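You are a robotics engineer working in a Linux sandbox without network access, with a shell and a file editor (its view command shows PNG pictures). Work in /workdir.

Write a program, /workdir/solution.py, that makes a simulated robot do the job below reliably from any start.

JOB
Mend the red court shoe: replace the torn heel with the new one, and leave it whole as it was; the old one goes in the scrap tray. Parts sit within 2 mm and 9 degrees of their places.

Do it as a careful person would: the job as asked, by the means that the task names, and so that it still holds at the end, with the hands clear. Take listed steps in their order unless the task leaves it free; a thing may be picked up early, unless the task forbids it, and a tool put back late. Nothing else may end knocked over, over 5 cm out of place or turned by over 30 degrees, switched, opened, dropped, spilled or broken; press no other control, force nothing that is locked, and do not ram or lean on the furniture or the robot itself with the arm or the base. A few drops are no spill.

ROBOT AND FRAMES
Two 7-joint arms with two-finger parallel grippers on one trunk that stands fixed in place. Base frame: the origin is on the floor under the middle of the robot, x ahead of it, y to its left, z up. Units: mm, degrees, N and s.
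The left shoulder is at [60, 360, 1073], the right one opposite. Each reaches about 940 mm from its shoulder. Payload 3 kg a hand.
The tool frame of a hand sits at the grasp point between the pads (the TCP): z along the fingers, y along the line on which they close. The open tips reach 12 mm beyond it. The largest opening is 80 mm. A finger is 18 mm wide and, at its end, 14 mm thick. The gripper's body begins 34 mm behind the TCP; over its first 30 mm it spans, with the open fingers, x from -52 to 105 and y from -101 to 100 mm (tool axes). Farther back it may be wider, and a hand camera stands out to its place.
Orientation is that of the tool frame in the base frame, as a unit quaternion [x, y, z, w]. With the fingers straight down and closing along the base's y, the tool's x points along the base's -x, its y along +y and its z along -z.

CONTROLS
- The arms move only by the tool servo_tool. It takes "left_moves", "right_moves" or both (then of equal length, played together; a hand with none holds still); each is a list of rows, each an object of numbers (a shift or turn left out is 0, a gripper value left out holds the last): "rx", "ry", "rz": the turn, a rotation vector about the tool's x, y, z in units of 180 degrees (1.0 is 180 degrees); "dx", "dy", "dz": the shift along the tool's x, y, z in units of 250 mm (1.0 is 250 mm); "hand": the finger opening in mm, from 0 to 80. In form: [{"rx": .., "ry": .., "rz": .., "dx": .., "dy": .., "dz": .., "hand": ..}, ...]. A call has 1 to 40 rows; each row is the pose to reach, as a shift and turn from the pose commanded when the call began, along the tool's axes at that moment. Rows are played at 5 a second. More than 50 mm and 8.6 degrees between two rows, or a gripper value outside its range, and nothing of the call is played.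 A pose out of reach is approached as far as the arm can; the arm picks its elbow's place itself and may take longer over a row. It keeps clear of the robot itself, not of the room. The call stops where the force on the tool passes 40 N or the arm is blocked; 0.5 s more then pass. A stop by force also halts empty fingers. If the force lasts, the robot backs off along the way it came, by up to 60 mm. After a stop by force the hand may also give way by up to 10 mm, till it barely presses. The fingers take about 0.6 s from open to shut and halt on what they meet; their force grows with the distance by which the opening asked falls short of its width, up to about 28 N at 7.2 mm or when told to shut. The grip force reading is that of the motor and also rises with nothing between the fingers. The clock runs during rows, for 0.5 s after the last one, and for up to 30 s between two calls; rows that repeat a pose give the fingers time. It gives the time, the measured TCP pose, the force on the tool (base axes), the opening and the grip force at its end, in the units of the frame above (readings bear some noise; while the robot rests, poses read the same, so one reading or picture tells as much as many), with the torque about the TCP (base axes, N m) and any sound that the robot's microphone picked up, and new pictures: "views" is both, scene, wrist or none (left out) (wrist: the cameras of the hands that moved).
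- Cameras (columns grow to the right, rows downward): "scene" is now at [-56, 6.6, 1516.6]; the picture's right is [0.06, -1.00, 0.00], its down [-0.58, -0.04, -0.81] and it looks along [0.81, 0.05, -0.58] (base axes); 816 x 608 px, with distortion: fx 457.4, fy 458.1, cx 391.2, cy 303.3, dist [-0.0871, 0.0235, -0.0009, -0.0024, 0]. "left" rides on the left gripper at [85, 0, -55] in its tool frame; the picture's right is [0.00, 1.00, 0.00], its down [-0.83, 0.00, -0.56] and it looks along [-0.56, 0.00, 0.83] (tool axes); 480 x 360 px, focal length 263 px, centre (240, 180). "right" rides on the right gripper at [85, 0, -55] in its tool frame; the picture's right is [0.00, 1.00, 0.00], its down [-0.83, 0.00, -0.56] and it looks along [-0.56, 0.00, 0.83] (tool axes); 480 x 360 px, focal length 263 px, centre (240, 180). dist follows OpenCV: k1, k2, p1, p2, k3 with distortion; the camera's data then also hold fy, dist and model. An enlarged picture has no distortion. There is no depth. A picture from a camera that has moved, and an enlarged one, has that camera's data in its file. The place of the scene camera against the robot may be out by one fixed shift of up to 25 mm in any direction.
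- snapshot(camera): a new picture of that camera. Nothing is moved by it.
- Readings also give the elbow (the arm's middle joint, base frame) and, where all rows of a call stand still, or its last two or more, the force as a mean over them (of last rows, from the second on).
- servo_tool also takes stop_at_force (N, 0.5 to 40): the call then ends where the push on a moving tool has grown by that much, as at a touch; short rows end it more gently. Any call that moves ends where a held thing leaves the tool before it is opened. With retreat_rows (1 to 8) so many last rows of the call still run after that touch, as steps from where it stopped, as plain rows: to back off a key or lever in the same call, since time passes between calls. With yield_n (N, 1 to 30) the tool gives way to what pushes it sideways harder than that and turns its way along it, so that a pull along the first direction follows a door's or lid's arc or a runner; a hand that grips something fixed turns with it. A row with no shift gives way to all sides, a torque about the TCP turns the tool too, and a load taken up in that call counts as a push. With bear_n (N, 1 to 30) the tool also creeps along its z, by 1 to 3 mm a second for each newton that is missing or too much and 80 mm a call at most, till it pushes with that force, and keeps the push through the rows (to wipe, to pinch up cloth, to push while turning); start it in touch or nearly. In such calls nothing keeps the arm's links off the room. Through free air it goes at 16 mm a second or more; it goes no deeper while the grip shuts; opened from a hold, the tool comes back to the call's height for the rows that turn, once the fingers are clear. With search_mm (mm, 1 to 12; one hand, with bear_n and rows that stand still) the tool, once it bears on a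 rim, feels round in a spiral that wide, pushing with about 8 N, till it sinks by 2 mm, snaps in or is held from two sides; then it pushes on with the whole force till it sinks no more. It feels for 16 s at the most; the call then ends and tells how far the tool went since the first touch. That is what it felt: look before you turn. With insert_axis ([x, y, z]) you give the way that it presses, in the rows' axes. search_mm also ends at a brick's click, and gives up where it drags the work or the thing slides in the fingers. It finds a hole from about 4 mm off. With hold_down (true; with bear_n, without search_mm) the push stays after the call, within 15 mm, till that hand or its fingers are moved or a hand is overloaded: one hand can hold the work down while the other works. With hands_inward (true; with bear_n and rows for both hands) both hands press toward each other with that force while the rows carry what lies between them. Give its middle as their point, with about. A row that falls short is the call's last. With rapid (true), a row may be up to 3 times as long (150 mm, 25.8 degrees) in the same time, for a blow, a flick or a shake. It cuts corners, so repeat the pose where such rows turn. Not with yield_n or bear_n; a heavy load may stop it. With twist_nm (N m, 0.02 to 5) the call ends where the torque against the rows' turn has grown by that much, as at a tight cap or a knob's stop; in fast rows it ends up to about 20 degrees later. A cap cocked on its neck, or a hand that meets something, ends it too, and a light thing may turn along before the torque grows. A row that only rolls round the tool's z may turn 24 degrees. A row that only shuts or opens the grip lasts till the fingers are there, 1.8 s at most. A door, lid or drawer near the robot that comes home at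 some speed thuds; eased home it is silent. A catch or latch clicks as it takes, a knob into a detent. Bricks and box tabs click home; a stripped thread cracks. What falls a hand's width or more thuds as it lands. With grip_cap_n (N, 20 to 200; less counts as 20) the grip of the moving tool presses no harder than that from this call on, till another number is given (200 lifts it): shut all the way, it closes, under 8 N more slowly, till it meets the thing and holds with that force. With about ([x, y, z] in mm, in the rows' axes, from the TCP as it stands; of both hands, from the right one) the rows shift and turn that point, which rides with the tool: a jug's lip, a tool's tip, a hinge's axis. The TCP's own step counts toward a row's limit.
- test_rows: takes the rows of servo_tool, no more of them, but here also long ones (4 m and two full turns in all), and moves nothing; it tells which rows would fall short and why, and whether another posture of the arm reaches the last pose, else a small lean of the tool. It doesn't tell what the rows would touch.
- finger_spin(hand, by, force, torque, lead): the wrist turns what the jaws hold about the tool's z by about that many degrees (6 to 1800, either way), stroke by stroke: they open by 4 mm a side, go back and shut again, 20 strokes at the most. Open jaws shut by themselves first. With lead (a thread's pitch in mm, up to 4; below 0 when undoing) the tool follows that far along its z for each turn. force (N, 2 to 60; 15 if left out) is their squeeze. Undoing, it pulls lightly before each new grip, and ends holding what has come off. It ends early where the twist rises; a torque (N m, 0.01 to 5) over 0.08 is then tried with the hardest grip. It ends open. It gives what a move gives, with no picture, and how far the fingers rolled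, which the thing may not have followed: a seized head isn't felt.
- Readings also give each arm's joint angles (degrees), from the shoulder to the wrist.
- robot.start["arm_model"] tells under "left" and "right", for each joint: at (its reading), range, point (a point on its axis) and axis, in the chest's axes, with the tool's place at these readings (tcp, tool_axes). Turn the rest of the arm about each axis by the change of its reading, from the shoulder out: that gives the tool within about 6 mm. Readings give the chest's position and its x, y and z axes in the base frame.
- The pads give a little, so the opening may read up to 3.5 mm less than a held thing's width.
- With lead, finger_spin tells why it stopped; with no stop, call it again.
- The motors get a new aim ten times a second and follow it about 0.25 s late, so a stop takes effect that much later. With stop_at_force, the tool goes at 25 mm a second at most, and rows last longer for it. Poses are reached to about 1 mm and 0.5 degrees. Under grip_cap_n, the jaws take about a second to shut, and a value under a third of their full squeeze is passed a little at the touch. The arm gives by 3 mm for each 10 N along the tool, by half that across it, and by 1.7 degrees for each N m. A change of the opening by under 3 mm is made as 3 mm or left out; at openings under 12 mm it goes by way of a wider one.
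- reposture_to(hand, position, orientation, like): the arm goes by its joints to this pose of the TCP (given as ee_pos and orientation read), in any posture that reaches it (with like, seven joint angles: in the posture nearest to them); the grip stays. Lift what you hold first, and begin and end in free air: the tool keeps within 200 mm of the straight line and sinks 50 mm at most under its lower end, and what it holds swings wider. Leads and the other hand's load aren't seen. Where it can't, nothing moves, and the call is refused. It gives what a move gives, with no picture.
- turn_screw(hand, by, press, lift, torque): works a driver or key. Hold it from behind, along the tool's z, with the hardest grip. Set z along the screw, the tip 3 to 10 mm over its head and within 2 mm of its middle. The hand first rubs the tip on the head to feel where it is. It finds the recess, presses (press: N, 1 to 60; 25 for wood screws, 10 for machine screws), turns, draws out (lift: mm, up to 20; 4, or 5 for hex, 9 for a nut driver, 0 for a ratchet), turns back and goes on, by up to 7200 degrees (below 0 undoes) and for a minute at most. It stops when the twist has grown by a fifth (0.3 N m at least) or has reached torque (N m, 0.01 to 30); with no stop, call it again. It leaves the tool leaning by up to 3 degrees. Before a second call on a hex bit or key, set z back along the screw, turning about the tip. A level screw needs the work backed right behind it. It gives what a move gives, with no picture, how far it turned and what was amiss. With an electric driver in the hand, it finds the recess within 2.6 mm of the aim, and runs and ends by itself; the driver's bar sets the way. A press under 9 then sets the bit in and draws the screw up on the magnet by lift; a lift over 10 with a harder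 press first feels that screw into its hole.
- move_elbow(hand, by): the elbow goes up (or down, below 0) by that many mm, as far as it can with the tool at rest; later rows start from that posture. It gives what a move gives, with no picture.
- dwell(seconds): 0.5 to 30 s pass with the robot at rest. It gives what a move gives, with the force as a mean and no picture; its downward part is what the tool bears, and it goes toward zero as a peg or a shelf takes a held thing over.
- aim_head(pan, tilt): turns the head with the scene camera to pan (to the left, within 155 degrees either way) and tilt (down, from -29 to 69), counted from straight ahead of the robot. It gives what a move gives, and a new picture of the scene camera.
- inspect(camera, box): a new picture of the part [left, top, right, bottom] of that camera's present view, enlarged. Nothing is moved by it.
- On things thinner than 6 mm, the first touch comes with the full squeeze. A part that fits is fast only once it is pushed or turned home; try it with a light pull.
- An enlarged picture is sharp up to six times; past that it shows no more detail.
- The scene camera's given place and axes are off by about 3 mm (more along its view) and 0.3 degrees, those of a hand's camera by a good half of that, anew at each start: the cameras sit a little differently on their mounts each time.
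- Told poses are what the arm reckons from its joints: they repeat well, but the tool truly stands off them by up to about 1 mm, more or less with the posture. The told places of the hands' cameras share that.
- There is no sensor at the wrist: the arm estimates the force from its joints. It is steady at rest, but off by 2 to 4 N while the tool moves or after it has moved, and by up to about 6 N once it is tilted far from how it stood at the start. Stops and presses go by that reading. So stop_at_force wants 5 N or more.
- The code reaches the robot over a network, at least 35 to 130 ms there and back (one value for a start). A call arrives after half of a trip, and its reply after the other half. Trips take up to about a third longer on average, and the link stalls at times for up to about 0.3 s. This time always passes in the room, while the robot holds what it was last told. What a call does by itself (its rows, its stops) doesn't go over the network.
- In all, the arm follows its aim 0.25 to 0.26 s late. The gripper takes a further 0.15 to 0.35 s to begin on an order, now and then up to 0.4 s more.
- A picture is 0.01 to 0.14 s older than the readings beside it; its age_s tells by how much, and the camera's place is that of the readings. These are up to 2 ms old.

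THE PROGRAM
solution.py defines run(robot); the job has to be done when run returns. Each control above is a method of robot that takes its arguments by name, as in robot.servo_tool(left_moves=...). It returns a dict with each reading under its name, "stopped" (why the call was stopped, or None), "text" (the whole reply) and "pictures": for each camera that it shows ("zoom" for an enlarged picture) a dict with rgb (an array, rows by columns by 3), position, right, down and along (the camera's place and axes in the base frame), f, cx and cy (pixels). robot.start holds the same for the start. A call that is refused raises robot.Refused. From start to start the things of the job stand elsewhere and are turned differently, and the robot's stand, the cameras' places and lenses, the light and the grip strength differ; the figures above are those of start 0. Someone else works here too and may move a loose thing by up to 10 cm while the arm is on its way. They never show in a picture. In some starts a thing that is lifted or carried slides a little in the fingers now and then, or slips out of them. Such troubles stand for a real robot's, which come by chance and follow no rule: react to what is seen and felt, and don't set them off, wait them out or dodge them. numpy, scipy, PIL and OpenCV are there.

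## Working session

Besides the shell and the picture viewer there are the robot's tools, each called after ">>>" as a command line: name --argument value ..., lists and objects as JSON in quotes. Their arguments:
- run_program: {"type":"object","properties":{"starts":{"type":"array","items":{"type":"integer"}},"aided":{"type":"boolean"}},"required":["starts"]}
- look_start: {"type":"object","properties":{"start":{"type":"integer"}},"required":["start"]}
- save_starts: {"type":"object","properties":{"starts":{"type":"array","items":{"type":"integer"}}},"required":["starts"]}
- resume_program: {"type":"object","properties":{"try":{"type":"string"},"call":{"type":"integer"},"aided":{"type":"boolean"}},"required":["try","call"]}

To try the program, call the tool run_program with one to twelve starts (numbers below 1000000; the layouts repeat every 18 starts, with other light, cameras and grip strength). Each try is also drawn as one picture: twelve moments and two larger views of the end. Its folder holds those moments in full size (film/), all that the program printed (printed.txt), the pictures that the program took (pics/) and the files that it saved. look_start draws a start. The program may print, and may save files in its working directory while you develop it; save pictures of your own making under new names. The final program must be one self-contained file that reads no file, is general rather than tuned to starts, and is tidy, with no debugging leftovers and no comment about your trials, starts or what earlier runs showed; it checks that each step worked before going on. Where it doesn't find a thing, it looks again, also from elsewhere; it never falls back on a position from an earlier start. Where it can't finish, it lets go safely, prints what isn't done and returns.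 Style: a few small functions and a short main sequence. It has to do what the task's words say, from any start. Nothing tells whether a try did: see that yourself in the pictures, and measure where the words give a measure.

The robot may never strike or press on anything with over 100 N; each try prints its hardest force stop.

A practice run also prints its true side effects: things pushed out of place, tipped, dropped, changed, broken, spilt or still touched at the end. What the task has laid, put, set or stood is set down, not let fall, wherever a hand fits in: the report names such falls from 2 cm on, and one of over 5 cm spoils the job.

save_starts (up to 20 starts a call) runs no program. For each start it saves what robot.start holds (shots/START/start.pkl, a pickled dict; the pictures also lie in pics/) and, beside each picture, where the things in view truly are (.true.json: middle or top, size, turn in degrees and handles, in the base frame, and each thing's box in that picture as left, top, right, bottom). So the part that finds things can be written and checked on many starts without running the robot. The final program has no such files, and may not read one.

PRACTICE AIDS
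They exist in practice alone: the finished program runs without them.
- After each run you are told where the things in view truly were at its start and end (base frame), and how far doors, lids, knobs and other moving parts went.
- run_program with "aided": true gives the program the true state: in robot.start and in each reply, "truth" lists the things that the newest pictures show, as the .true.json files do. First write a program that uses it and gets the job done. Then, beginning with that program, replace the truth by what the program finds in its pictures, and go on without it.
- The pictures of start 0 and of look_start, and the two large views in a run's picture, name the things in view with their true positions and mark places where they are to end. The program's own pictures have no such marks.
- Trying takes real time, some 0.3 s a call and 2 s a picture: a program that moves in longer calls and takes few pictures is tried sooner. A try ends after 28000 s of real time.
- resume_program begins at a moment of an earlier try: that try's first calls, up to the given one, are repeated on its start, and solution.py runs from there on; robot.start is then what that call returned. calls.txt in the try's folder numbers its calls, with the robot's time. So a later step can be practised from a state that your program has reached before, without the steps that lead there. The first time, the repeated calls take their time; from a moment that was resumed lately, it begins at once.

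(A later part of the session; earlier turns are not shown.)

>>> run_program --starts '[0,4,5,7,8,9,10,12,13,14]' --aided true

```text
start 0: the program ran to its end; ended at 109 s after 70 calls; force stops 0; side effects: none; picture: runs/013_start0/film.png
truly, at the start (base frame, mm): new heel middle [657.0, 96.0, 873.0], turned -39.0 degrees; small heel tip middle [761.0, -126.0, 1006.0], turned 90.0 degrees; torn heel middle [761.0, -126.0, 984.0], turned 90.0 degrees; scrap tray top [700.0, -228.0, 854.0], turned -93.0 degrees; red court shoe middle [762.0, -35.0, 945.0], turned 90.0 degrees; scrap tray middle [700.0, -228.0, 864.0], turned -93.0 degrees
truly, at the end (base frame, mm): new heel middle [658.0, 94.0, 873.0], turned -39.0 degrees; small heel tip middle [761.0, -126.0, 1006.0], turned 90.0 degrees; torn heel middle [761.0, -126.0, 984.0], turned 90.0 degrees; scrap tray top [700.0, -228.0, 854.0], turned -93.0 degrees; drilled block middle [663.0, -54.0, 862.0], turned -57.0 degrees; red court shoe middle [762.0, -35.0, 945.0], turned 90.0 degrees; top stock chest drawer middle [755.0, 50.0, 723.0], slid to 0.0 (shut 0.0, open 343.0); leaflet middle [940.0, -48.0, 983.0], turned -91.0 degrees; scrap tray middle [700.0, -228.0, 864.0], turned -93.0 degrees; second stock chest drawer middle [755.0, 50.0, 547.0], slid to 0.0 (shut 0.0, open 343.0)
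truly, parts that move: top stock chest drawer slides from 0 (shut) to 343 (open) mm: 0 at the start, 0 to 0 on the way, 0 at the end; second stock chest drawer slides from 0 (shut) to 343 (open) mm: 0 at the start, 0 to 0 on the way, 0 at the end

start 4: the program ran to its end; ended at 111 s after 70 calls; force stops 0; side effects: none; picture: runs/013_start4/film.png
truly, at the start (base frame, mm): new heel middle [676.0, 137.0, 873.0], turned -27.0 degrees; small heel tip middle [711.0, -176.0, 1006.0], turned 90.0 degrees; torn heel middle [711.0, -176.0, 984.0], turned 90.0 degrees; scrap tray top [702.0, -279.0, 854.0], turned -86.0 degrees; scrap tray middle [702.0, -279.0, 864.0], turned -86.0 degrees; red court shoe middle [712.0, -85.0, 945.0], turned 90.0 degrees; drilled block middle [606.0, -144.0, 862.0], turned -67.0 degrees
truly, at the end (base frame, mm): new heel middle [677.0, 137.0, 873.0], turned -27.0 degrees; small heel tip middle [711.0, -176.0, 1006.0], turned 90.0 degrees; torn heel middle [711.0, -176.0, 984.0], turned 90.0 degrees; scrap tray top [702.0, -279.0, 854.0], turned -86.0 degrees; red court shoe middle [712.0, -85.0, 945.0], turned 90.0 degrees; top stock chest drawer middle [705.0, 0.0, 723.0], slid to 0.0 (shut 0.0, open 343.0); drilled block middle [606.0, -144.0, 862.0], turned -67.0 degrees; leaflet middle [899.0, -102.0, 983.0], turned -90.0 degrees; second stock chest drawer middle [705.0, 0.0, 547.0], slid to 0.0 (shut 0.0, open 343.0); scrap tray middle [702.0, -279.0, 864.0], turned -86.0 degrees
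truly, parts that move: top stock chest drawer slides from 0 (shut) to 343 (open) mm: 0 at the start, 0 to 0 on the way, 0 at the end; second stock chest drawer slides from 0 (shut) to 343 (open) mm: 0 at the start, 0 to 0 on the way, 0 at the end

start 5: the program ran to its end; ended at 20 s after 10 calls; force stops 0; side effects: none; picture: runs/013_start5/film.png
truly, at the start (base frame, mm): new heel middle [729.0, 179.0, 873.0], turned -50.0 degrees; small heel tip middle [711.0, -177.0, 1006.0], turned 90.0 degrees; torn heel middle [711.0, -176.0, 984.0], turned 90.0 degrees; scrap tray top [643.0, -291.0, 854.0], turned -95.0 degrees; red court shoe middle [712.0, -85.0, 945.0], turned 90.0 degrees; scrap tray middle [643.0, -291.0, 864.0], turned -95.0 degrees; drilled block middle [598.0, -150.0, 862.0], turned -73.0 degrees
truly, at the end (base frame, mm): new heel middle [773.0, 249.0, 873.0], turned -44.0 degrees; small heel tip middle [711.0, -177.0, 1006.0], turned 90.0 degrees; torn heel middle [711.0, -176.0, 984.0], turned 90.0 degrees; scrap tray top [643.0, -291.0, 854.0], turned -95.0 degrees; red court shoe middle [712.0, -85.0, 945.0], turned 90.0 degrees; top stock chest drawer middle [705.0, 0.0, 723.0], slid to 0.0 (shut 0.0, open 343.0); leaflet middle [891.0, -109.0, 983.0], turned -90.0 degrees; drilled block middle [598.0, -150.0, 862.0], turned -73.0 degrees; scrap tray middle [643.0, -291.0, 864.0], turned -95.0 degrees; second stock chest drawer middle [705.0, 0.0, 547.0], slid to 0.0 (shut 0.0, open 343.0)
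truly, parts that move: top stock chest drawer slides from 0 (shut) to 343 (open) mm: 0 at the start, 0 to 0 on the way, 0 at the end; second stock chest drawer slides from 0 (shut) to 343 (open) mm: 0 at the start, 0 to 0 on the way, 0 at the end
EXC Astray('the fingers did not get hold of the new heel')

start 7: the program ran to its end; ended at 35 s after 26 calls; force stops 0; side effects: none; picture: runs/013_start7/film.png
truly, at the start (base frame, mm): new heel middle [639.0, 225.0, 873.0], turned 131.0 degrees; small heel tip middle [711.0, -77.0, 1006.0], turned 90.0 degrees; torn heel middle [711.0, -76.0, 984.0], turned 90.0 degrees; scrap tray top [674.0, -186.0, 854.0], turned -97.0 degrees; scrap tray middle [674.0, -186.0, 864.0], turned -97.0 degrees; red court shoe middle [712.0, 15.0, 945.0], turned 90.0 degrees
truly, at the end (base frame, mm): new heel middle [628.0, 276.0, 873.0], turned 133.0 degrees; small heel tip middle [711.0, -77.0, 1006.0], turned 90.0 degrees; torn heel middle [711.0, -76.0, 984.0], turned 90.0 degrees; scrap tray top [674.0, -186.0, 854.0], turned -97.0 degrees; drilled block middle [607.0, 46.0, 862.0], turned -67.0 degrees; red court shoe middle [712.0, 15.0, 945.0], turned 90.0 degrees; top stock chest drawer middle [705.0, 100.0, 723.0], slid to 0.0 (shut 0.0, open 343.0); leaflet middle [878.0, -21.0, 983.0], turned -90.0 degrees; second stock chest drawer middle [705.0, 100.0, 547.0], slid to 0.0 (shut 0.0, open 343.0); scrap tray middle [674.0, -186.0, 864.0], turned -97.0 degrees
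truly, parts that move: top stock chest drawer slides from 0 (shut) to 343 (open) mm: 0 at the start, 0 to 0 on the way, 0 at the end; second stock chest drawer slides from 0 (shut) to 343 (open) mm: 0 at the start, 0 to 0 on the way, 0 at the end
DROPPED the new heel slipped out of the left hand

start 8: the program ran to its end; ended at 107 s after 72 calls; force stops 0; side effects: none; picture: runs/013_start8/film.png
truly, at the start (base frame, mm): new heel middle [608.0, 148.0, 873.0], turned 38.0 degrees; small heel tip middle [711.0, -77.0, 1006.0], turned 90.0 degrees; torn heel middle [711.0, -76.0, 984.0], turned 90.0 degrees; scrap tray top [655.0, -185.0, 854.0], turned -95.0 degrees; scrap tray middle [655.0, -185.0, 864.0], turned -95.0 degrees; red court shoe middle [712.0, 15.0, 945.0], turned 90.0 degrees; drilled block middle [617.0, 19.0, 862.0], turned -116.0 degrees
truly, at the end (base frame, mm): new heel middle [616.0, 125.0, 873.0], turned 51.0 degrees; small heel tip middle [711.0, -77.0, 1006.0], turned 90.0 degrees; torn heel middle [711.0, -76.0, 984.0], turned 90.0 degrees; scrap tray top [655.0, -185.0, 854.0], turned -95.0 degrees; drilled block middle [617.0, 19.0, 862.0], turned -116.0 degrees; red court shoe middle [712.0, 15.0, 945.0], turned 90.0 degrees; top stock chest drawer middle [705.0, 100.0, 723.0], slid to 0.0 (shut 0.0, open 343.0); leaflet middle [879.0, -12.0, 983.0], turned -93.0 degrees; scrap tray middle [655.0, -185.0, 864.0], turned -95.0 degrees; second stock chest drawer middle [705.0, 100.0, 547.0], slid to 0.0 (shut 0.0, open 343.0)
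truly, parts that move: top stock chest drawer slides from 0 (shut) to 343 (open) mm: 0 at the start, 0 to 0 on the way, 0 at the end; second stock chest drawer slides from 0 (shut) to 343 (open) mm: 0 at the start, 0 to 0 on the way, 0 at the end
DROPPED the new heel slipped out of the left hand

start 9: the program ran to its end; ended at 108 s after 70 calls; force stops 0; side effects: none; picture: runs/013_start9/film.png
truly, at the start (base frame, mm): new heel middle [683.0, 289.0, 873.0], turned 65.0 degrees; small heel tip middle [711.0, -27.0, 1006.0], turned 90.0 degrees; torn heel middle [711.0, -26.0, 984.0], turned 90.0 degrees; scrap tray top [637.0, -130.0, 854.0], turned -91.0 degrees; red court shoe middle [712.0, 65.0, 945.0], turned 90.0 degrees; drilled block middle [602.0, 101.0, 862.0], turned -69.0 degrees; scrap tray middle [637.0, -130.0, 864.0], turned -91.0 degrees
truly, at the end (base frame, mm): new heel middle [684.0, 289.0, 873.0], turned 65.0 degrees; small heel tip middle [711.0, -27.0, 1006.0], turned 90.0 degrees; torn heel middle [711.0, -26.0, 984.0], turned 90.0 degrees; scrap tray top [637.0, -130.0, 854.0], turned -91.0 degrees; drilled block middle [602.0, 101.0, 862.0], turned -69.0 degrees; red court shoe middle [712.0, 65.0, 945.0], turned 90.0 degrees; leaflet middle [887.0, 147.0, 983.0], turned -93.0 degrees; top stock chest drawer middle [705.0, 150.0, 723.0], slid to 0.0 (shut 0.0, open 343.0); second stock chest drawer middle [705.0, 150.0, 547.0], slid to 0.0 (shut 0.0, open 343.0); scrap tray middle [637.0, -130.0, 864.0], turned -91.0 degrees
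truly, parts that move: top stock chest drawer slides from 0 (shut) to 343 (open) mm: 0 at the start, 0 to 0 on the way, 0 at the end; second stock chest drawer slides from 0 (shut) to 343 (open) mm: 0 at the start, 0 to 0 on the way, 0 at the end

start 10: the program ran to its end; ended at 108 s after 70 calls; force stops 0; side effects: none; picture: runs/013_start10/film.png
truly, at the start (base frame, mm): new heel middle [693.0, 215.0, 873.0], turned 75.0 degrees; small heel tip middle [761.0, -77.0, 1006.0], turned 90.0 degrees; torn heel middle [761.0, -76.0, 984.0], turned 90.0 degrees; scrap tray top [724.0, -190.0, 854.0], turned -94.0 degrees; scrap tray middle [724.0, -190.0, 864.0], turned -94.0 degrees; red court shoe middle [762.0, 15.0, 945.0], turned 90.0 degrees; drilled block middle [654.0, -59.0, 862.0], turned -75.0 degrees
truly, at the end (base frame, mm): new heel middle [694.0, 215.0, 873.0], turned 75.0 degrees; small heel tip middle [761.0, -77.0, 1006.0], turned 90.0 degrees; torn heel middle [761.0, -76.0, 984.0], turned 90.0 degrees; scrap tray top [724.0, -190.0, 854.0], turned -94.0 degrees; red court shoe middle [762.0, 15.0, 945.0], turned 90.0 degrees; top stock chest drawer middle [755.0, 100.0, 723.0], slid to 0.0 (shut 0.0, open 343.0); leaflet middle [944.0, 92.0, 983.0], turned -92.0 degrees; drilled block middle [654.0, -59.0, 862.0], turned -75.0 degrees; second stock chest drawer middle [755.0, 100.0, 547.0], slid to 0.0 (shut 0.0, open 343.0); scrap tray middle [724.0, -190.0, 864.0], turned -94.0 degrees
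truly, parts that move: top stock chest drawer slides from 0 (shut) to 343 (open) mm: 0 at the start, 0 to 0 on the way, 0 at the end; second stock chest drawer slides from 0 (shut) to 343 (open) mm: 0 at the start, 0 to 0 on the way, 0 at the end

start 12: the program ran to its end; ended at 51 s after 37 calls; force stops 0; side effects: none; picture: runs/013_start12/film.png
truly, at the start (base frame, mm): new heel middle [710.0, 162.0, 873.0], turned 54.0 degrees; small heel tip middle [761.0, -127.0, 1006.0], turned 90.0 degrees; torn heel middle [761.0, -126.0, 984.0], turned 90.0 degrees; scrap tray top [736.0, -233.0, 854.0], turned -94.0 degrees; red court shoe middle [762.0, -35.0, 945.0], turned 90.0 degrees; drilled block middle [649.0, -98.0, 862.0], turned -83.0 degrees; leaflet middle [931.0, -50.0, 983.0], turned -89.0 degrees; scrap tray middle [736.0, -233.0, 864.0], turned -94.0 degrees
truly, at the end (base frame, mm): new heel middle [690.0, 221.0, 873.0], turned 37.0 degrees; small heel tip middle [761.0, -127.0, 1006.0], turned 90.0 degrees; torn heel middle [761.0, -126.0, 984.0], turned 90.0 degrees; scrap tray top [736.0, -233.0, 854.0], turned -94.0 degrees; red court shoe middle [762.0, -35.0, 945.0], turned 90.0 degrees; top stock chest drawer middle [755.0, 50.0, 723.0], slid to 0.0 (shut 0.0, open 343.0); drilled block middle [649.0, -98.0, 862.0], turned -83.0 degrees; leaflet middle [931.0, -50.0, 983.0], turned -89.0 degrees; second stock chest drawer middle [755.0, 50.0, 547.0], slid to 0.0 (shut 0.0, open 343.0); scrap tray middle [736.0, -233.0, 864.0], turned -94.0 degrees
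truly, parts that move: top stock chest drawer slides from 0 (shut) to 343 (open) mm: 0 at the start, 0 to 0 on the way, 0 at the end; second stock chest drawer slides from 0 (shut) to 343 (open) mm: 0 at the start, 0 to 0 on the way, 0 at the end
DROPPED the new heel slipped out of the left hand

start 13: the program ran to its end; ended at 108 s after 70 calls; force stops 0; side effects: none; picture: runs/013_start13/film.png
truly, at the start (base frame, mm): new heel middle [627.0, 203.0, 873.0], turned 150.0 degrees; small heel tip middle [711.0, -77.0, 1006.0], turned 90.0 degrees; torn heel middle [711.0, -76.0, 984.0], turned 90.0 degrees; scrap tray top [675.0, -190.0, 854.0], turned -87.0 degrees; red court shoe middle [712.0, 15.0, 945.0], turned 90.0 degrees; scrap tray middle [675.0, -190.0, 864.0], turned -87.0 degrees; drilled block middle [614.0, 39.0, 862.0], turned -104.0 degrees; leaflet middle [871.0, -4.0, 983.0], turned -89.0 degrees
truly, at the end (base frame, mm): new heel middle [628.0, 202.0, 873.0], turned 150.0 degrees; small heel tip middle [711.0, -77.0, 1006.0], turned 90.0 degrees; torn heel middle [711.0, -76.0, 984.0], turned 90.0 degrees; scrap tray top [675.0, -190.0, 854.0], turned -87.0 degrees; drilled block middle [614.0, 39.0, 862.0], turned -104.0 degrees; red court shoe middle [712.0, 15.0, 945.0], turned 90.0 degrees; top stock chest drawer middle [705.0, 100.0, 723.0], slid to 0.0 (shut 0.0, open 343.0); leaflet middle [871.0, -4.0, 983.0], turned -89.0 degrees; scrap tray middle [675.0, -190.0, 864.0], turned -87.0 degrees; second stock chest drawer middle [705.0, 100.0, 547.0], slid to 0.0 (shut 0.0, open 343.0)
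truly, parts that move: top stock chest drawer slides from 0 (shut) to 343 (open) mm: 0 at the start, 0 to 0 on the way, 0 at the end; second stock chest drawer slides from 0 (shut) to 343 (open) mm: 0 at the start, 0 to 0 on the way, 0 at the end

start 14: the program ran to its end; ended at 108 s after 70 calls; force stops 0; side effects: none; picture: runs/013_start14/film.png
truly, at the start (base frame, mm): new heel middle [678.0, 219.0, 873.0], turned -96.0 degrees; small heel tip middle [711.0, -76.0, 1006.0], turned 90.0 degrees; torn heel middle [711.0, -76.0, 984.0], turned 90.0 degrees; scrap tray top [670.0, -181.0, 854.0], turned -87.0 degrees; scrap tray middle [670.0, -181.0, 864.0], turned -87.0 degrees; red court shoe middle [712.0, 15.0, 945.0], turned 90.0 degrees
truly, at the end (base frame, mm): new heel middle [678.0, 220.0, 873.0], turned -96.0 degrees; small heel tip middle [711.0, -76.0, 1006.0], turned 90.0 degrees; torn heel middle [711.0, -76.0, 984.0], turned 90.0 degrees; scrap tray top [670.0, -181.0, 854.0], turned -87.0 degrees; red court shoe middle [712.0, 15.0, 945.0], turned 90.0 degrees; drilled block middle [611.0, -3.0, 862.0], turned -79.0 degrees; top stock chest drawer middle [705.0, 100.0, 723.0], slid to 0.0 (shut 0.0, open 343.0); leaflet middle [870.0, -9.0, 983.0], turned -91.0 degrees; second stock chest drawer middle [705.0, 100.0, 547.0], slid to 0.0 (shut 0.0, open 343.0); scrap tray middle [670.0, -181.0, 864.0], turned -87.0 degrees
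truly, parts that move: top stock chest drawer slides from 0 (shut) to 343 (open) mm: 0 at the start, 0 to 0 on the way, 0 at the end; second stock chest drawer slides from 0 (shut) to 343 (open) mm: 0 at the start, 0 to 0 on the way, 0 at the end
```

```bash
cd /workdir; for d in runs/013_*; do echo $d; grep -h "MOVED\|!!\|HELD\|^turn\|^width\|^moving\|^high" $d/log.txt | cut -c1-130 | sed 's/^ *//; s/HELD new heel//' | tr '\n' ';' | tr -s ' '; echo; done
```

```text
runs/013_start0
turn 0.0;width 28.9;#9 t17 [ 4.2 -0.4 21.6 0. 0.2] hand z 941;moving 24.8;#27 t41 [ 3.2 -0.4 22.4 0. -0.8] hand z 941;high 75.8;#58 t89 [ 3.5 -0.4 24.6 2. 0.2] hand z 1071;width 27.5;#68 t106 [ 3.2 -0.6 25.9 0. 0.2] hand z 898;
runs/013_start10
turn 180.0;width 30.3;#9 t17 [ 4.2 1. 22.6 0. -179.7] hand z 940;moving 25.1;high 75.7;#57 t87 [ 4.4 0.8 22.3 1. 180. ] hand z 1070;#58 t88 [ 4.8 0.6 23.2 1. -179.8] hand z 1071;width 30.3;
runs/013_start12
turn -90.00000000000001;width 29.9;#9 t16 [ 4.3 1.1 23.5 0. 90.2] hand z 940;moving 24.0;#24 t35 [ 4.4 0.2 22.7 1. 89.9] hand z 941;#33 t48 [58.5 26. 49.7 0. 73.6] hand z 941;
runs/013_start13
turn 180.0;width 31.0;#9 t16 [ 3.4 0.1 22.5 0. -179.9] hand z 940;#13 t20 [ 3.5 -0.2 22.2 0. 180. ] hand z 940;#14 t21 [ 3.5 -0.1 22.1 1. -179.9] hand z 940;#15 t22 [ 3.5 -0.1 21.9 0. 179.5] hand z 941;moving 24.2;#19 t27 [ 3.7 0. 22.6 1. -180. ] hand z 940;#20 t29 [ 4. 0.5 22.1 1. 179.3] hand z 940;#21 t31 [ 3.7 0.3 21.6 1. -179.8] hand z 940;#22 t32 [ 3.8 -0.1 22. 0. 179.2] hand z 940;#24 t35 [ 3.7 -0.2 22.4 0. -179.9] hand z 940;#26 t38 [ 3.4 0.4 21.9 0. 179.1] hand z 940;#27 t40 [ 4.1 0.2 22.3 1. -180. ] hand z 940;#32 t48 [ 3.6 0.2 22.4 0. 179.6] hand z 940;#33 t50 [ 3.6 0.1 22.7 0. -179.8] hand z 940;#34 t51 [ 3.7 0.1 22.6 0. 179.2] hand z 940;#35 t53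 [ 3.4 0.1 22.4 1. -179.8] hand z 940;#36 t54 [ 3.7 0.4 22.7 0. 179.2] hand z 940;#37 t56 [ 4.3 0.2 22.1 0. -179.9] hand z 940;#38 t58 [ 3.5 0.2 22.4 0. 179.7] hand z 940;#39 t59 [ 3.8 -0. 22. 0. -179.7] hand z 941;#42 t64 [ 4.2 0. 22.3 0. 179. ] hand z 940;#43 t66 [ 3.9 -0.1 22.3 0. -179.9] hand z 940;#45 t69 [ 3.6 0.6 22.5 0. 180. ] hand z 940;high 75.0;#51 t78 [ 4. 0.5 21.7 1. -180. ] hand z 1071;#52 t80 [ 3.6 0. 21.7 1. 179.6] hand z 1070;#55 t84 [ 3.6 0.3 22. 0. -180. ] hand z 1070;#56 t85 [ 3.7 1. 21.9 1. 179.5] hand z 1071;#61 t92 [ 3.5 0.3 22.6 0. -179.9] hand z 1070;width 30.8;#67 t100 [ 3.7 0.1 22.2 0. 180. ] hand z 926;
runs/013_start14
turn 0.0;width 29.0;#9 t17 [ 3.7 0. 22.5 0. -0. ] hand z 940;moving 24.8;#37 t56 [ 4.8 -0.7 22.3 1. -0.1] hand z 940;#44 t68 [ 3.8 0. 22.8 0. -0.1] hand z 941;high 75.6;width 29.0;
runs/013_start4
turn 0.0;width 28.8;#9 t16 [ 3.6 -0.6 22.2 0. -0.1] hand z 941;moving 24.6;#45 t70 [ 4. 0.3 23.3 1. -0.3] hand z 942;high 77.0;#62 t96 [ 3.5 -0.5 22.5 0. 0. ] hand z 1070;width 28.6;
runs/013_start5
turn 0.0;MOVED new heel @3 [729.0, 179.0, 873.0] y-50.0 -> @4 [773.0, 249.0, 873.0] y-44.0 t0;!! Astray the fingers did not get hold of the new heel;
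runs/013_start7
turn 180.0;width 31.0;#9 t16 [ 4.2 0.3 22.4 0. 179.6] hand z 940;moving 24.5;#22 t32 [ 11.5 -2.5 68.3 0. -178.4] hand z 941;
runs/013_start8
turn -90.00000000000001;width 30.2;#9 t16 [ 4.2 0.5 22.4 0. 91.1] hand z 940;moving 24.4;#23 t34 [ 4.3 0.6 23.2 1. 92.1] hand z 940;#29 t44 [ 4.5 1.1 22.9 1. 94.1] hand z 940;#33 t50 [ 4.4 1. 27.4 2. 95.1] hand z 940;#49 t75 [ 5.8 2. 31. 4. 96.1] hand z 940;high 75.3;width 25.6;#68 t104 [-12.4 -8. 41.2 0. 103.1] hand z 906;!! Dropped the new heel slipped out of the left hand;
runs/013_start9
turn -90.00000000000001;width 29.9;#9 t16 [ 5.1 0. 22.6 0. 90.1] hand z 941;moving 24.1;high 75.1;width 29.9;
```

```bash
cd /workdir && ls && wc -l src/*.py dev/*.py && cat dev/build.sh && cat src/a_geom.py src/b_vision.py
```

```text
__pycache__
dev
pics
runs
shots
solution.py
src
start0
  122 src/a_geom.py
  147 src/b_vision.py
  122 src/c_arm.py
  116 src/d_shop.py
  193 src/e_job.py
   58 dev/base.py
   24 dev/e1.py
   32 dev/e2.py
   23 dev/e3.py
   21 dev/e4.py
   45 dev/e5.py
   37 dev/e6.py
   24 dev/e7.py
   14 dev/mont.py
   20 dev/ortho.py
   44 dev/shape.py
   17 dev/t_hand.py
   18 dev/t_plan.py
   16 dev/t_scene.py
   53 dev/vis0.py
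   95 dev/wrap.py
   26 dev/x1.py
 1267 total
#!/bin/bash
cd /workdir
cat src/[a-z]_*.py > solution.py
[ "$1" = dev ] && cat dev/wrap.py >> solution.py
[ -n "$2" ] && cat "$2" >> solution.py
python3 -m py_compile solution.py && wc -l solution.py
"""Replace the torn heel of the court shoe.

One hand holds the shoe down while the other pulls the heel tip and parks it in the drilled block.
The torn heel goes into the scrap tray, the new one goes over the post, and the tip is clicked in again.
Things are found by matching the outlines of their shapes with the edges in the pictures.
Poses are 4 x 4 matrices in the base frame; lengths are in mm, angles in degrees.
"""
from collections import namedtuple
from itertools import product

import cv2
import numpy as np
from numpy.linalg import inv, norm
from scipy.ndimage import map_coordinates
from scipy.spatial.transform import Rotation


class Trouble(Exception):
    """A step cannot go on."""


class Astray(Trouble):
    """A thing is not where it was taken to be: look for it and try again."""


class Dropped(Astray):
    """The held part has left the fingers."""


# ---------------------------------------------------------------- poses

def frame(at=(0, 0, 0), yaw=0, pitch=0, roll=0):
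    pose = np.eye(4)
    pose[:3, :3] = Rotation.from_euler("ZYX", [yaw, pitch, roll], degrees=True).as_matrix()
    pose[:3, 3] = at
    return pose


def carry(pose, points):
    return np.asarray(points, float) @ pose[:3, :3].T + pose[:3, 3]


def lifted(pose, height):
    return frame((0, 0, height)) @ pose


def yaw_of(pose):
    return np.degrees(np.arctan2(pose[1, 0], pose[0, 0]))


def apart(one, other):
    """The distance and the angle between two poses."""
    step = inv(one) @ other
    return norm(step[:3, 3]), np.degrees(Rotation.from_matrix(step[:3, :3]).magnitude())


def near(one, other, distance, angle):
    return all(np.less_equal(apart(one, other), (distance, angle)))


# ---------------------------------------------------------------- shapes

def oblong(length, width, z, x=0, y=0):
    return np.array([(x + a * length / 2, y + b * width / 2, z) for a, b in ((1, 1), (-1, 1), (-1, -1), (1, -1))])


def rounded(length, width, radius, z, x=0):
    corners = oblong(length - 2 * radius, width - 2 * radius, z, x)
    turns = np.radians(np.add.outer([0, 90, 180, 270], [0, 30, 60, 90])).ravel()
    return corners.repeat(4, 0) + radius * np.c_[np.cos(turns), np.sin(turns), 0 * turns]


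def disc(diameter, z, x=0):
    turns = np.arange(16) * np.pi / 8
    return (x, 0, z) + diameter / 2 * np.c_[np.cos(turns), np.sin(turns), 0 * turns]


def dee(front, back, half, z):
    """The section of a heel: flat towards +x, round at the back."""
    turns = np.linspace(-np.pi / 2, np.pi / 2, 15)
    x = back + 0.72 * (front - back) * (1 - np.abs(np.cos(turns)) ** 0.77)
    y = half * np.sign(turns) * np.abs(np.sin(turns)) ** 0.77
    return np.c_[np.r_[x, front, front], np.r_[y, half, -half], np.full(17, z)]


def flare(depth):
    wide = 15 * (depth / HEEL_HEIGHT) ** 1.7
    return dee(13.3 + 1.05 * wide, -12.6 - wide, 13 + wide, -depth)


# A shape is a list of layers, nearest first. A layer is a stack of rings and a tint: the weights
# of red, green and blue by which it outshines what lies around it. Searches go in steps of the grain.
Shape = namedtuple("Shape", "name layers size grain")
RED, GREEN, BLACK, LIGHT = (1, -1, 0), (-1.5, 1.5, 0), (-0.6, -0.4, 0), (0.3, 0.3, 0.4)
WOOD, PALE, STEEL, HOLLOW = (0.6, 0.6, 0), (0, 0, 1), (-1, 0, 1), (-1, 0, 0)

BENCH = 850        # rough height of a bench: close looks and touch give the real one
SEAT_HEIGHT = 157  # from the bench to the heel's top; the seat is the frame there, with x towards the toe
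HEEL_HEIGHT, BLOCK_HEIGHT, TRAY_HEIGHT, HEAD_HEIGHT, PIN_LENGTH = 46, 24, 28, 8.3, 12

HEEL_RINGS = [flare(depth) for depth in np.linspace(0, HEEL_HEIGHT, 7)]
HEAD_RINGS = [dee(13.2, -12.7, 13, 0), dee(13.2, -12.7, 13, 7.3), dee(12.4, -11.9, 12.2, HEAD_HEIGHT)]
PIN_RINGS = [disc(3.8, 0), disc(3.8, 2.5 - PIN_LENGTH), disc(0.8, -PIN_LENGTH)]
BORE = ([disc(4.1, -1)], BLACK)

HEEL = Shape("new heel", [([oblong(12.7, 8.7, 0)], HOLLOW), (HEEL_RINGS, RED)], 42, 3)
TORN = Shape("torn heel", [(HEEL_RINGS, (1, 0, 0))], 42, 3)
HEAD = Shape("heel tip", [(HEAD_RINGS, BLACK)], 22, 1.5)
TIP = Shape("heel tip", [(HEAD_RINGS, BLACK), (PIN_RINGS, LIGHT)], 22, 1.5)
POST = Shape("post", [BORE, ([oblong(10, 6, -1), oblong(12, 8, -3), oblong(12, 8, -46)], STEEL)], 30, 0.8)
SOCKET = Shape("post's bore", [BORE], 14, 0.4)
BLOCK = Shape("drilled block", [([disc(4.6, 0)], BLACK),
                                ([oblong(20.5, 20.5, 0), oblong(22, 22, -1), oblong(22, 22, -16)], PALE),
                                ([oblong(51.3, 51.3, -16), oblong(51.3, 51.3, -BLOCK_HEIGHT)], WOOD)], 40, 3)
TRAY = Shape("scrap tray", [([rounded(150, 100, 10, 0), rounded(144, 94, 10, -TRAY_HEIGHT)], PALE)], 110, 5)
STAND = Shape("shoe stand", [([disc(22, -60, 168), disc(22, -149, 168)], GREEN),
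                             ([rounded(224, 74, 14, z, 90.5) for z in (-149, -SEAT_HEIGHT)], GREEN)], 150, 5)



def corners_of(shape):
    return np.concatenate([ring for rings, _ in shape.layers for ring in rings])

# ---------------------------------------------------------------- pictures

def project(picture, points):
    rays = points - picture["position"]
    scale = picture["f"] / (rays @ picture["along"])
    return np.stack([picture["cx"] + scale * (rays @ picture["right"]),
                     picture["cy"] + scale * (rays @ picture["down"])], -1)


def pixel_size(picture, point):
    return (point - picture["position"]) @ picture["along"] / picture["f"]


def paint(mask, pixels):
    """Fill the hull of the pixels in the mask and give the indices of its corners."""
    corners = cv2.convexHull(pixels.astype(np.float32), returnPoints=False)[:, 0]
    cv2.fillConvexPoly(mask, np.round(pixels[corners] * 16).astype(np.int32), 1, shift=4)
    return corners


def slabs(rings):
    return [np.concatenate(rings[k:k + 2]) for k in range(max(1, len(rings) - 1))]


def outline(shape, pose, picture, hidden, gap):
    """Points along the visible outline (shape's frame), their outward normals in the picture and their tints."""
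    covered = hidden.copy()
    last = np.array(covered.shape[::-1]) - 1
    found = []
    for rings, tint in shape.layers:
        points, normals = [], []
        for corners in slabs(rings):
            pixels = project(picture, carry(pose, corners))
            a = paint(covered, pixels)
            b = np.roll(a, -1)
            ends = np.r_[0, np.cumsum(norm(corners[b] - corners[a], axis=1))]
            steps = np.linspace(0, ends[-1], max(12, int(ends[-1] / gap)), endpoint=False) + 0.1
            edge = np.searchsorted(ends, steps) - 1
            share = (steps - ends[edge]) / np.diff(ends)[edge]
            points.append(corners[a[edge]] + share[:, None] * (corners[b] - corners[a])[edge])
            outward = (pixels[b] - pixels[a])[edge] @ [[0, -1], [1, 0]]
            normals.append(outward / norm(outward, axis=1, keepdims=True))
        points, normals = np.concatenate(points), np.concatenate(normals)
        beside = np.round(project(picture, carry(pose, points)) + 2 * normals).astype(int)
        seen = ((beside > 3) & (beside < last - 3)).all(1)
        seen[seen] = covered[beside[seen, 1], beside[seen, 0]] == 0
        found.append(np.c_[points, normals, np.tile(tint, (len(points), 1))][seen])
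    return np.split(np.concatenate(found), [3, 5], axis=1)


def search(shape, picture, guesses, radius):
    """Slide each guessed pose over its level plane; give the best match with the edges and its score (up to 1)."""
    shrink = min(1, 2 * pixel_size(picture, np.mean(guesses, 0)[:3, 3]) / shape.grain)
    small = cv2.resize(picture["rgb"].astype(np.float32), None, fx=shrink, fy=shrink, interpolation=cv2.INTER_AREA)
    logs = cv2.GaussianBlur(np.log(small + 12), (0, 0), 1.3)
    shown = 1 - cv2.resize(picture["hidden"], logs.shape[1::-1], interpolation=cv2.INTER_NEAREST)
    fields = {}
    for tint in {tint for _, tint in shape.layers}:
        down, right = np.gradient(logs @ np.float32(tint))
        fields[tint] = np.pad((right + 1j * down) * shown / (np.hypot(right, down) + 0.04), 1)
    steps = np.arange(-radius, radius + 0.1, shape.grain)
    shifts = np.array(list(product(steps, steps, [0])))
    best, nothing = (guesses[0], 0), np.zeros_like(picture["hidden"])
    for guess in guesses:
        points, normals, tints = outline(shape, guess, picture, nothing, 1.5 * shape.grain)
        scores = np.zeros(len(shifts))
        for tint, field in fields.items():
            own = (tints == tint).all(1)
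            pixels = (project(picture, shifts[:, None] + carry(guess, points[own])) + 0.5) * shrink + 1
            columns, rows = np.moveaxis(np.clip(pixels, 0, np.array(field.shape[::-1]) - 1).astype(int), -1, 0)
            scores -= (field[rows, columns] @ (normals[own] @ [1, -1j])).real / max(len(points), 12)
        if scores.max() > best[1]:
            best = frame(shifts[scores.argmax()]) @ guess, scores.max()
    return best


def find_edges(picture, pixels, normals, tints, reach):
    """How far along its normal the strongest edge lies from each pixel, and its strength."""
    steps = np.arange(-reach - 5, reach + 6)
    where = np.moveaxis(pixels[:, None] + steps[:, None] * normals[:, None], -1, 0)[::-1]
    colours = np.stack([map_coordinates(plane, where, order=1, mode="nearest") for plane in picture["planes"]], -1)
    falls = (colours[:, 2:-4] - colours[:, 4:-2])
    levels = (colours[:, :-6] + colours[:, 6:]) / 2 + 12
    each = np.arange(len(pixels))
    strength = np.einsum("nsc,nc->ns", falls / levels, tints)[:, 2:-2]
    inside = np.einsum("nsc,nc->ns", np.log(colours[:, 2:-8] + 12), tints)
    for tint in np.unique(tints, axis=0):  # an edge counts less where its inner side lacks the layer's usual tint
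        own = (tints == tint).all(1)
        usual = np.median(inside[each, strength.argmax(1)][own])
        strength[own] *= np.exp(3 * np.minimum(inside[own] - usual, 0))
    peak = strength.argmax(1) + 2
    slope = np.einsum("nsc,nc->ns", falls, tints / levels[each, peak])
    peak += np.argmax([slope[each, peak + k] for k in (-1, 0, 1)], 0) - 1
    before, top, after = (slope[each, peak + k] for k in (-1, 0, 1))
    between = np.clip((before - after) / (2 * np.minimum(before - 2 * top + after, -1e-6)), -1, 1)
    return steps[peak + 3] + between, top


def refine(shape, pose, pictures, slack, reach, axes=None):
    """Pull the pose onto the edges; give it with the share of the outline that lies on one.

    Slack tells how far the pose may be off along and about the x, y and z of the axes (its own if none are given).
    """
    axes = pose if axes is None else axes
    weights = np.diag(1 / np.square(slack))
    change = np.zeros(6)

    def changed(by):
        return axes @ frame(by[:3], *by[:2:-1]) @ inv(axes) @ pose

    for span in np.geomspace(reach, 0.6, 9):
        slopes, misses, trust, hits = [], [], [], []
        trials = [changed(change + 0.01 * step) for step in np.eye(7, 6)]
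        for picture in pictures:
            size = pixel_size(picture, pose[:3, 3])
            points, normals, tints = outline(shape, trials[6], picture, picture["hidden"], shape.grain / 3)
            pixels = np.array([project(picture, carry(trial, points)) for trial in trials])
            offsets, strength = find_edges(picture, pixels[6], normals, tints, int(max(3, span / size)))
            slopes.append(((pixels[:6] - pixels[6]) * normals).sum(-1).T * size / 0.01)
            misses.append(offsets * size)
            trust.append(np.clip(strength / 0.1, 0, 1) ** 2)
            hits.append((np.abs(offsets) < max(2, 0.5 / size)) & (strength > 0.03))
        slopes, misses, trust, hits = map(np.concatenate, (slopes, misses, trust, hits))
        if len(hits) < 8:
            return pose, 0
        step = np.zeros(6)
        for _ in range(5):
            weighted = slopes.T * trust / (1 + ((misses - slopes @ step) / (0.35 * span)) ** 2) / 0.4 ** 2
            step = np.linalg.solve(weighted @ slopes + weights, weighted @ misses - weights @ change)
        change += step
    return changed(change), hits.mean()


def enlarge(robot, name, camera, point, size):
    """An enlarged picture of what lies within the size around the point."""
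    whole = np.array(camera["rgb"].shape[1::-1])
    half = whole / 2 * np.clip(2 * size / pixel_size(camera, point) / whole[1], 1 / 6, 1)
    middle = np.clip(project(camera, point), half, whole - half)
    box = [int(edge) for edge in np.r_[middle - half, middle + half]]
    picture = robot.inspect(camera=name, box=box)["pictures"]["zoom"]
    picture = dict(picture, **{key: np.array(picture[key], float) for key in ("position", "right", "down", "along")})
    picture["cx"], picture["cy"] = picture["cx"] - 0.5, picture["cy"] - 0.5
    picture["planes"] = np.moveaxis(cv2.GaussianBlur(picture["rgb"].astype(np.float32), (0, 0), 1.3), -1, 0)
    picture["hidden"] = np.zeros(picture["rgb"].shape[:2], np.uint8)
    return picture
```

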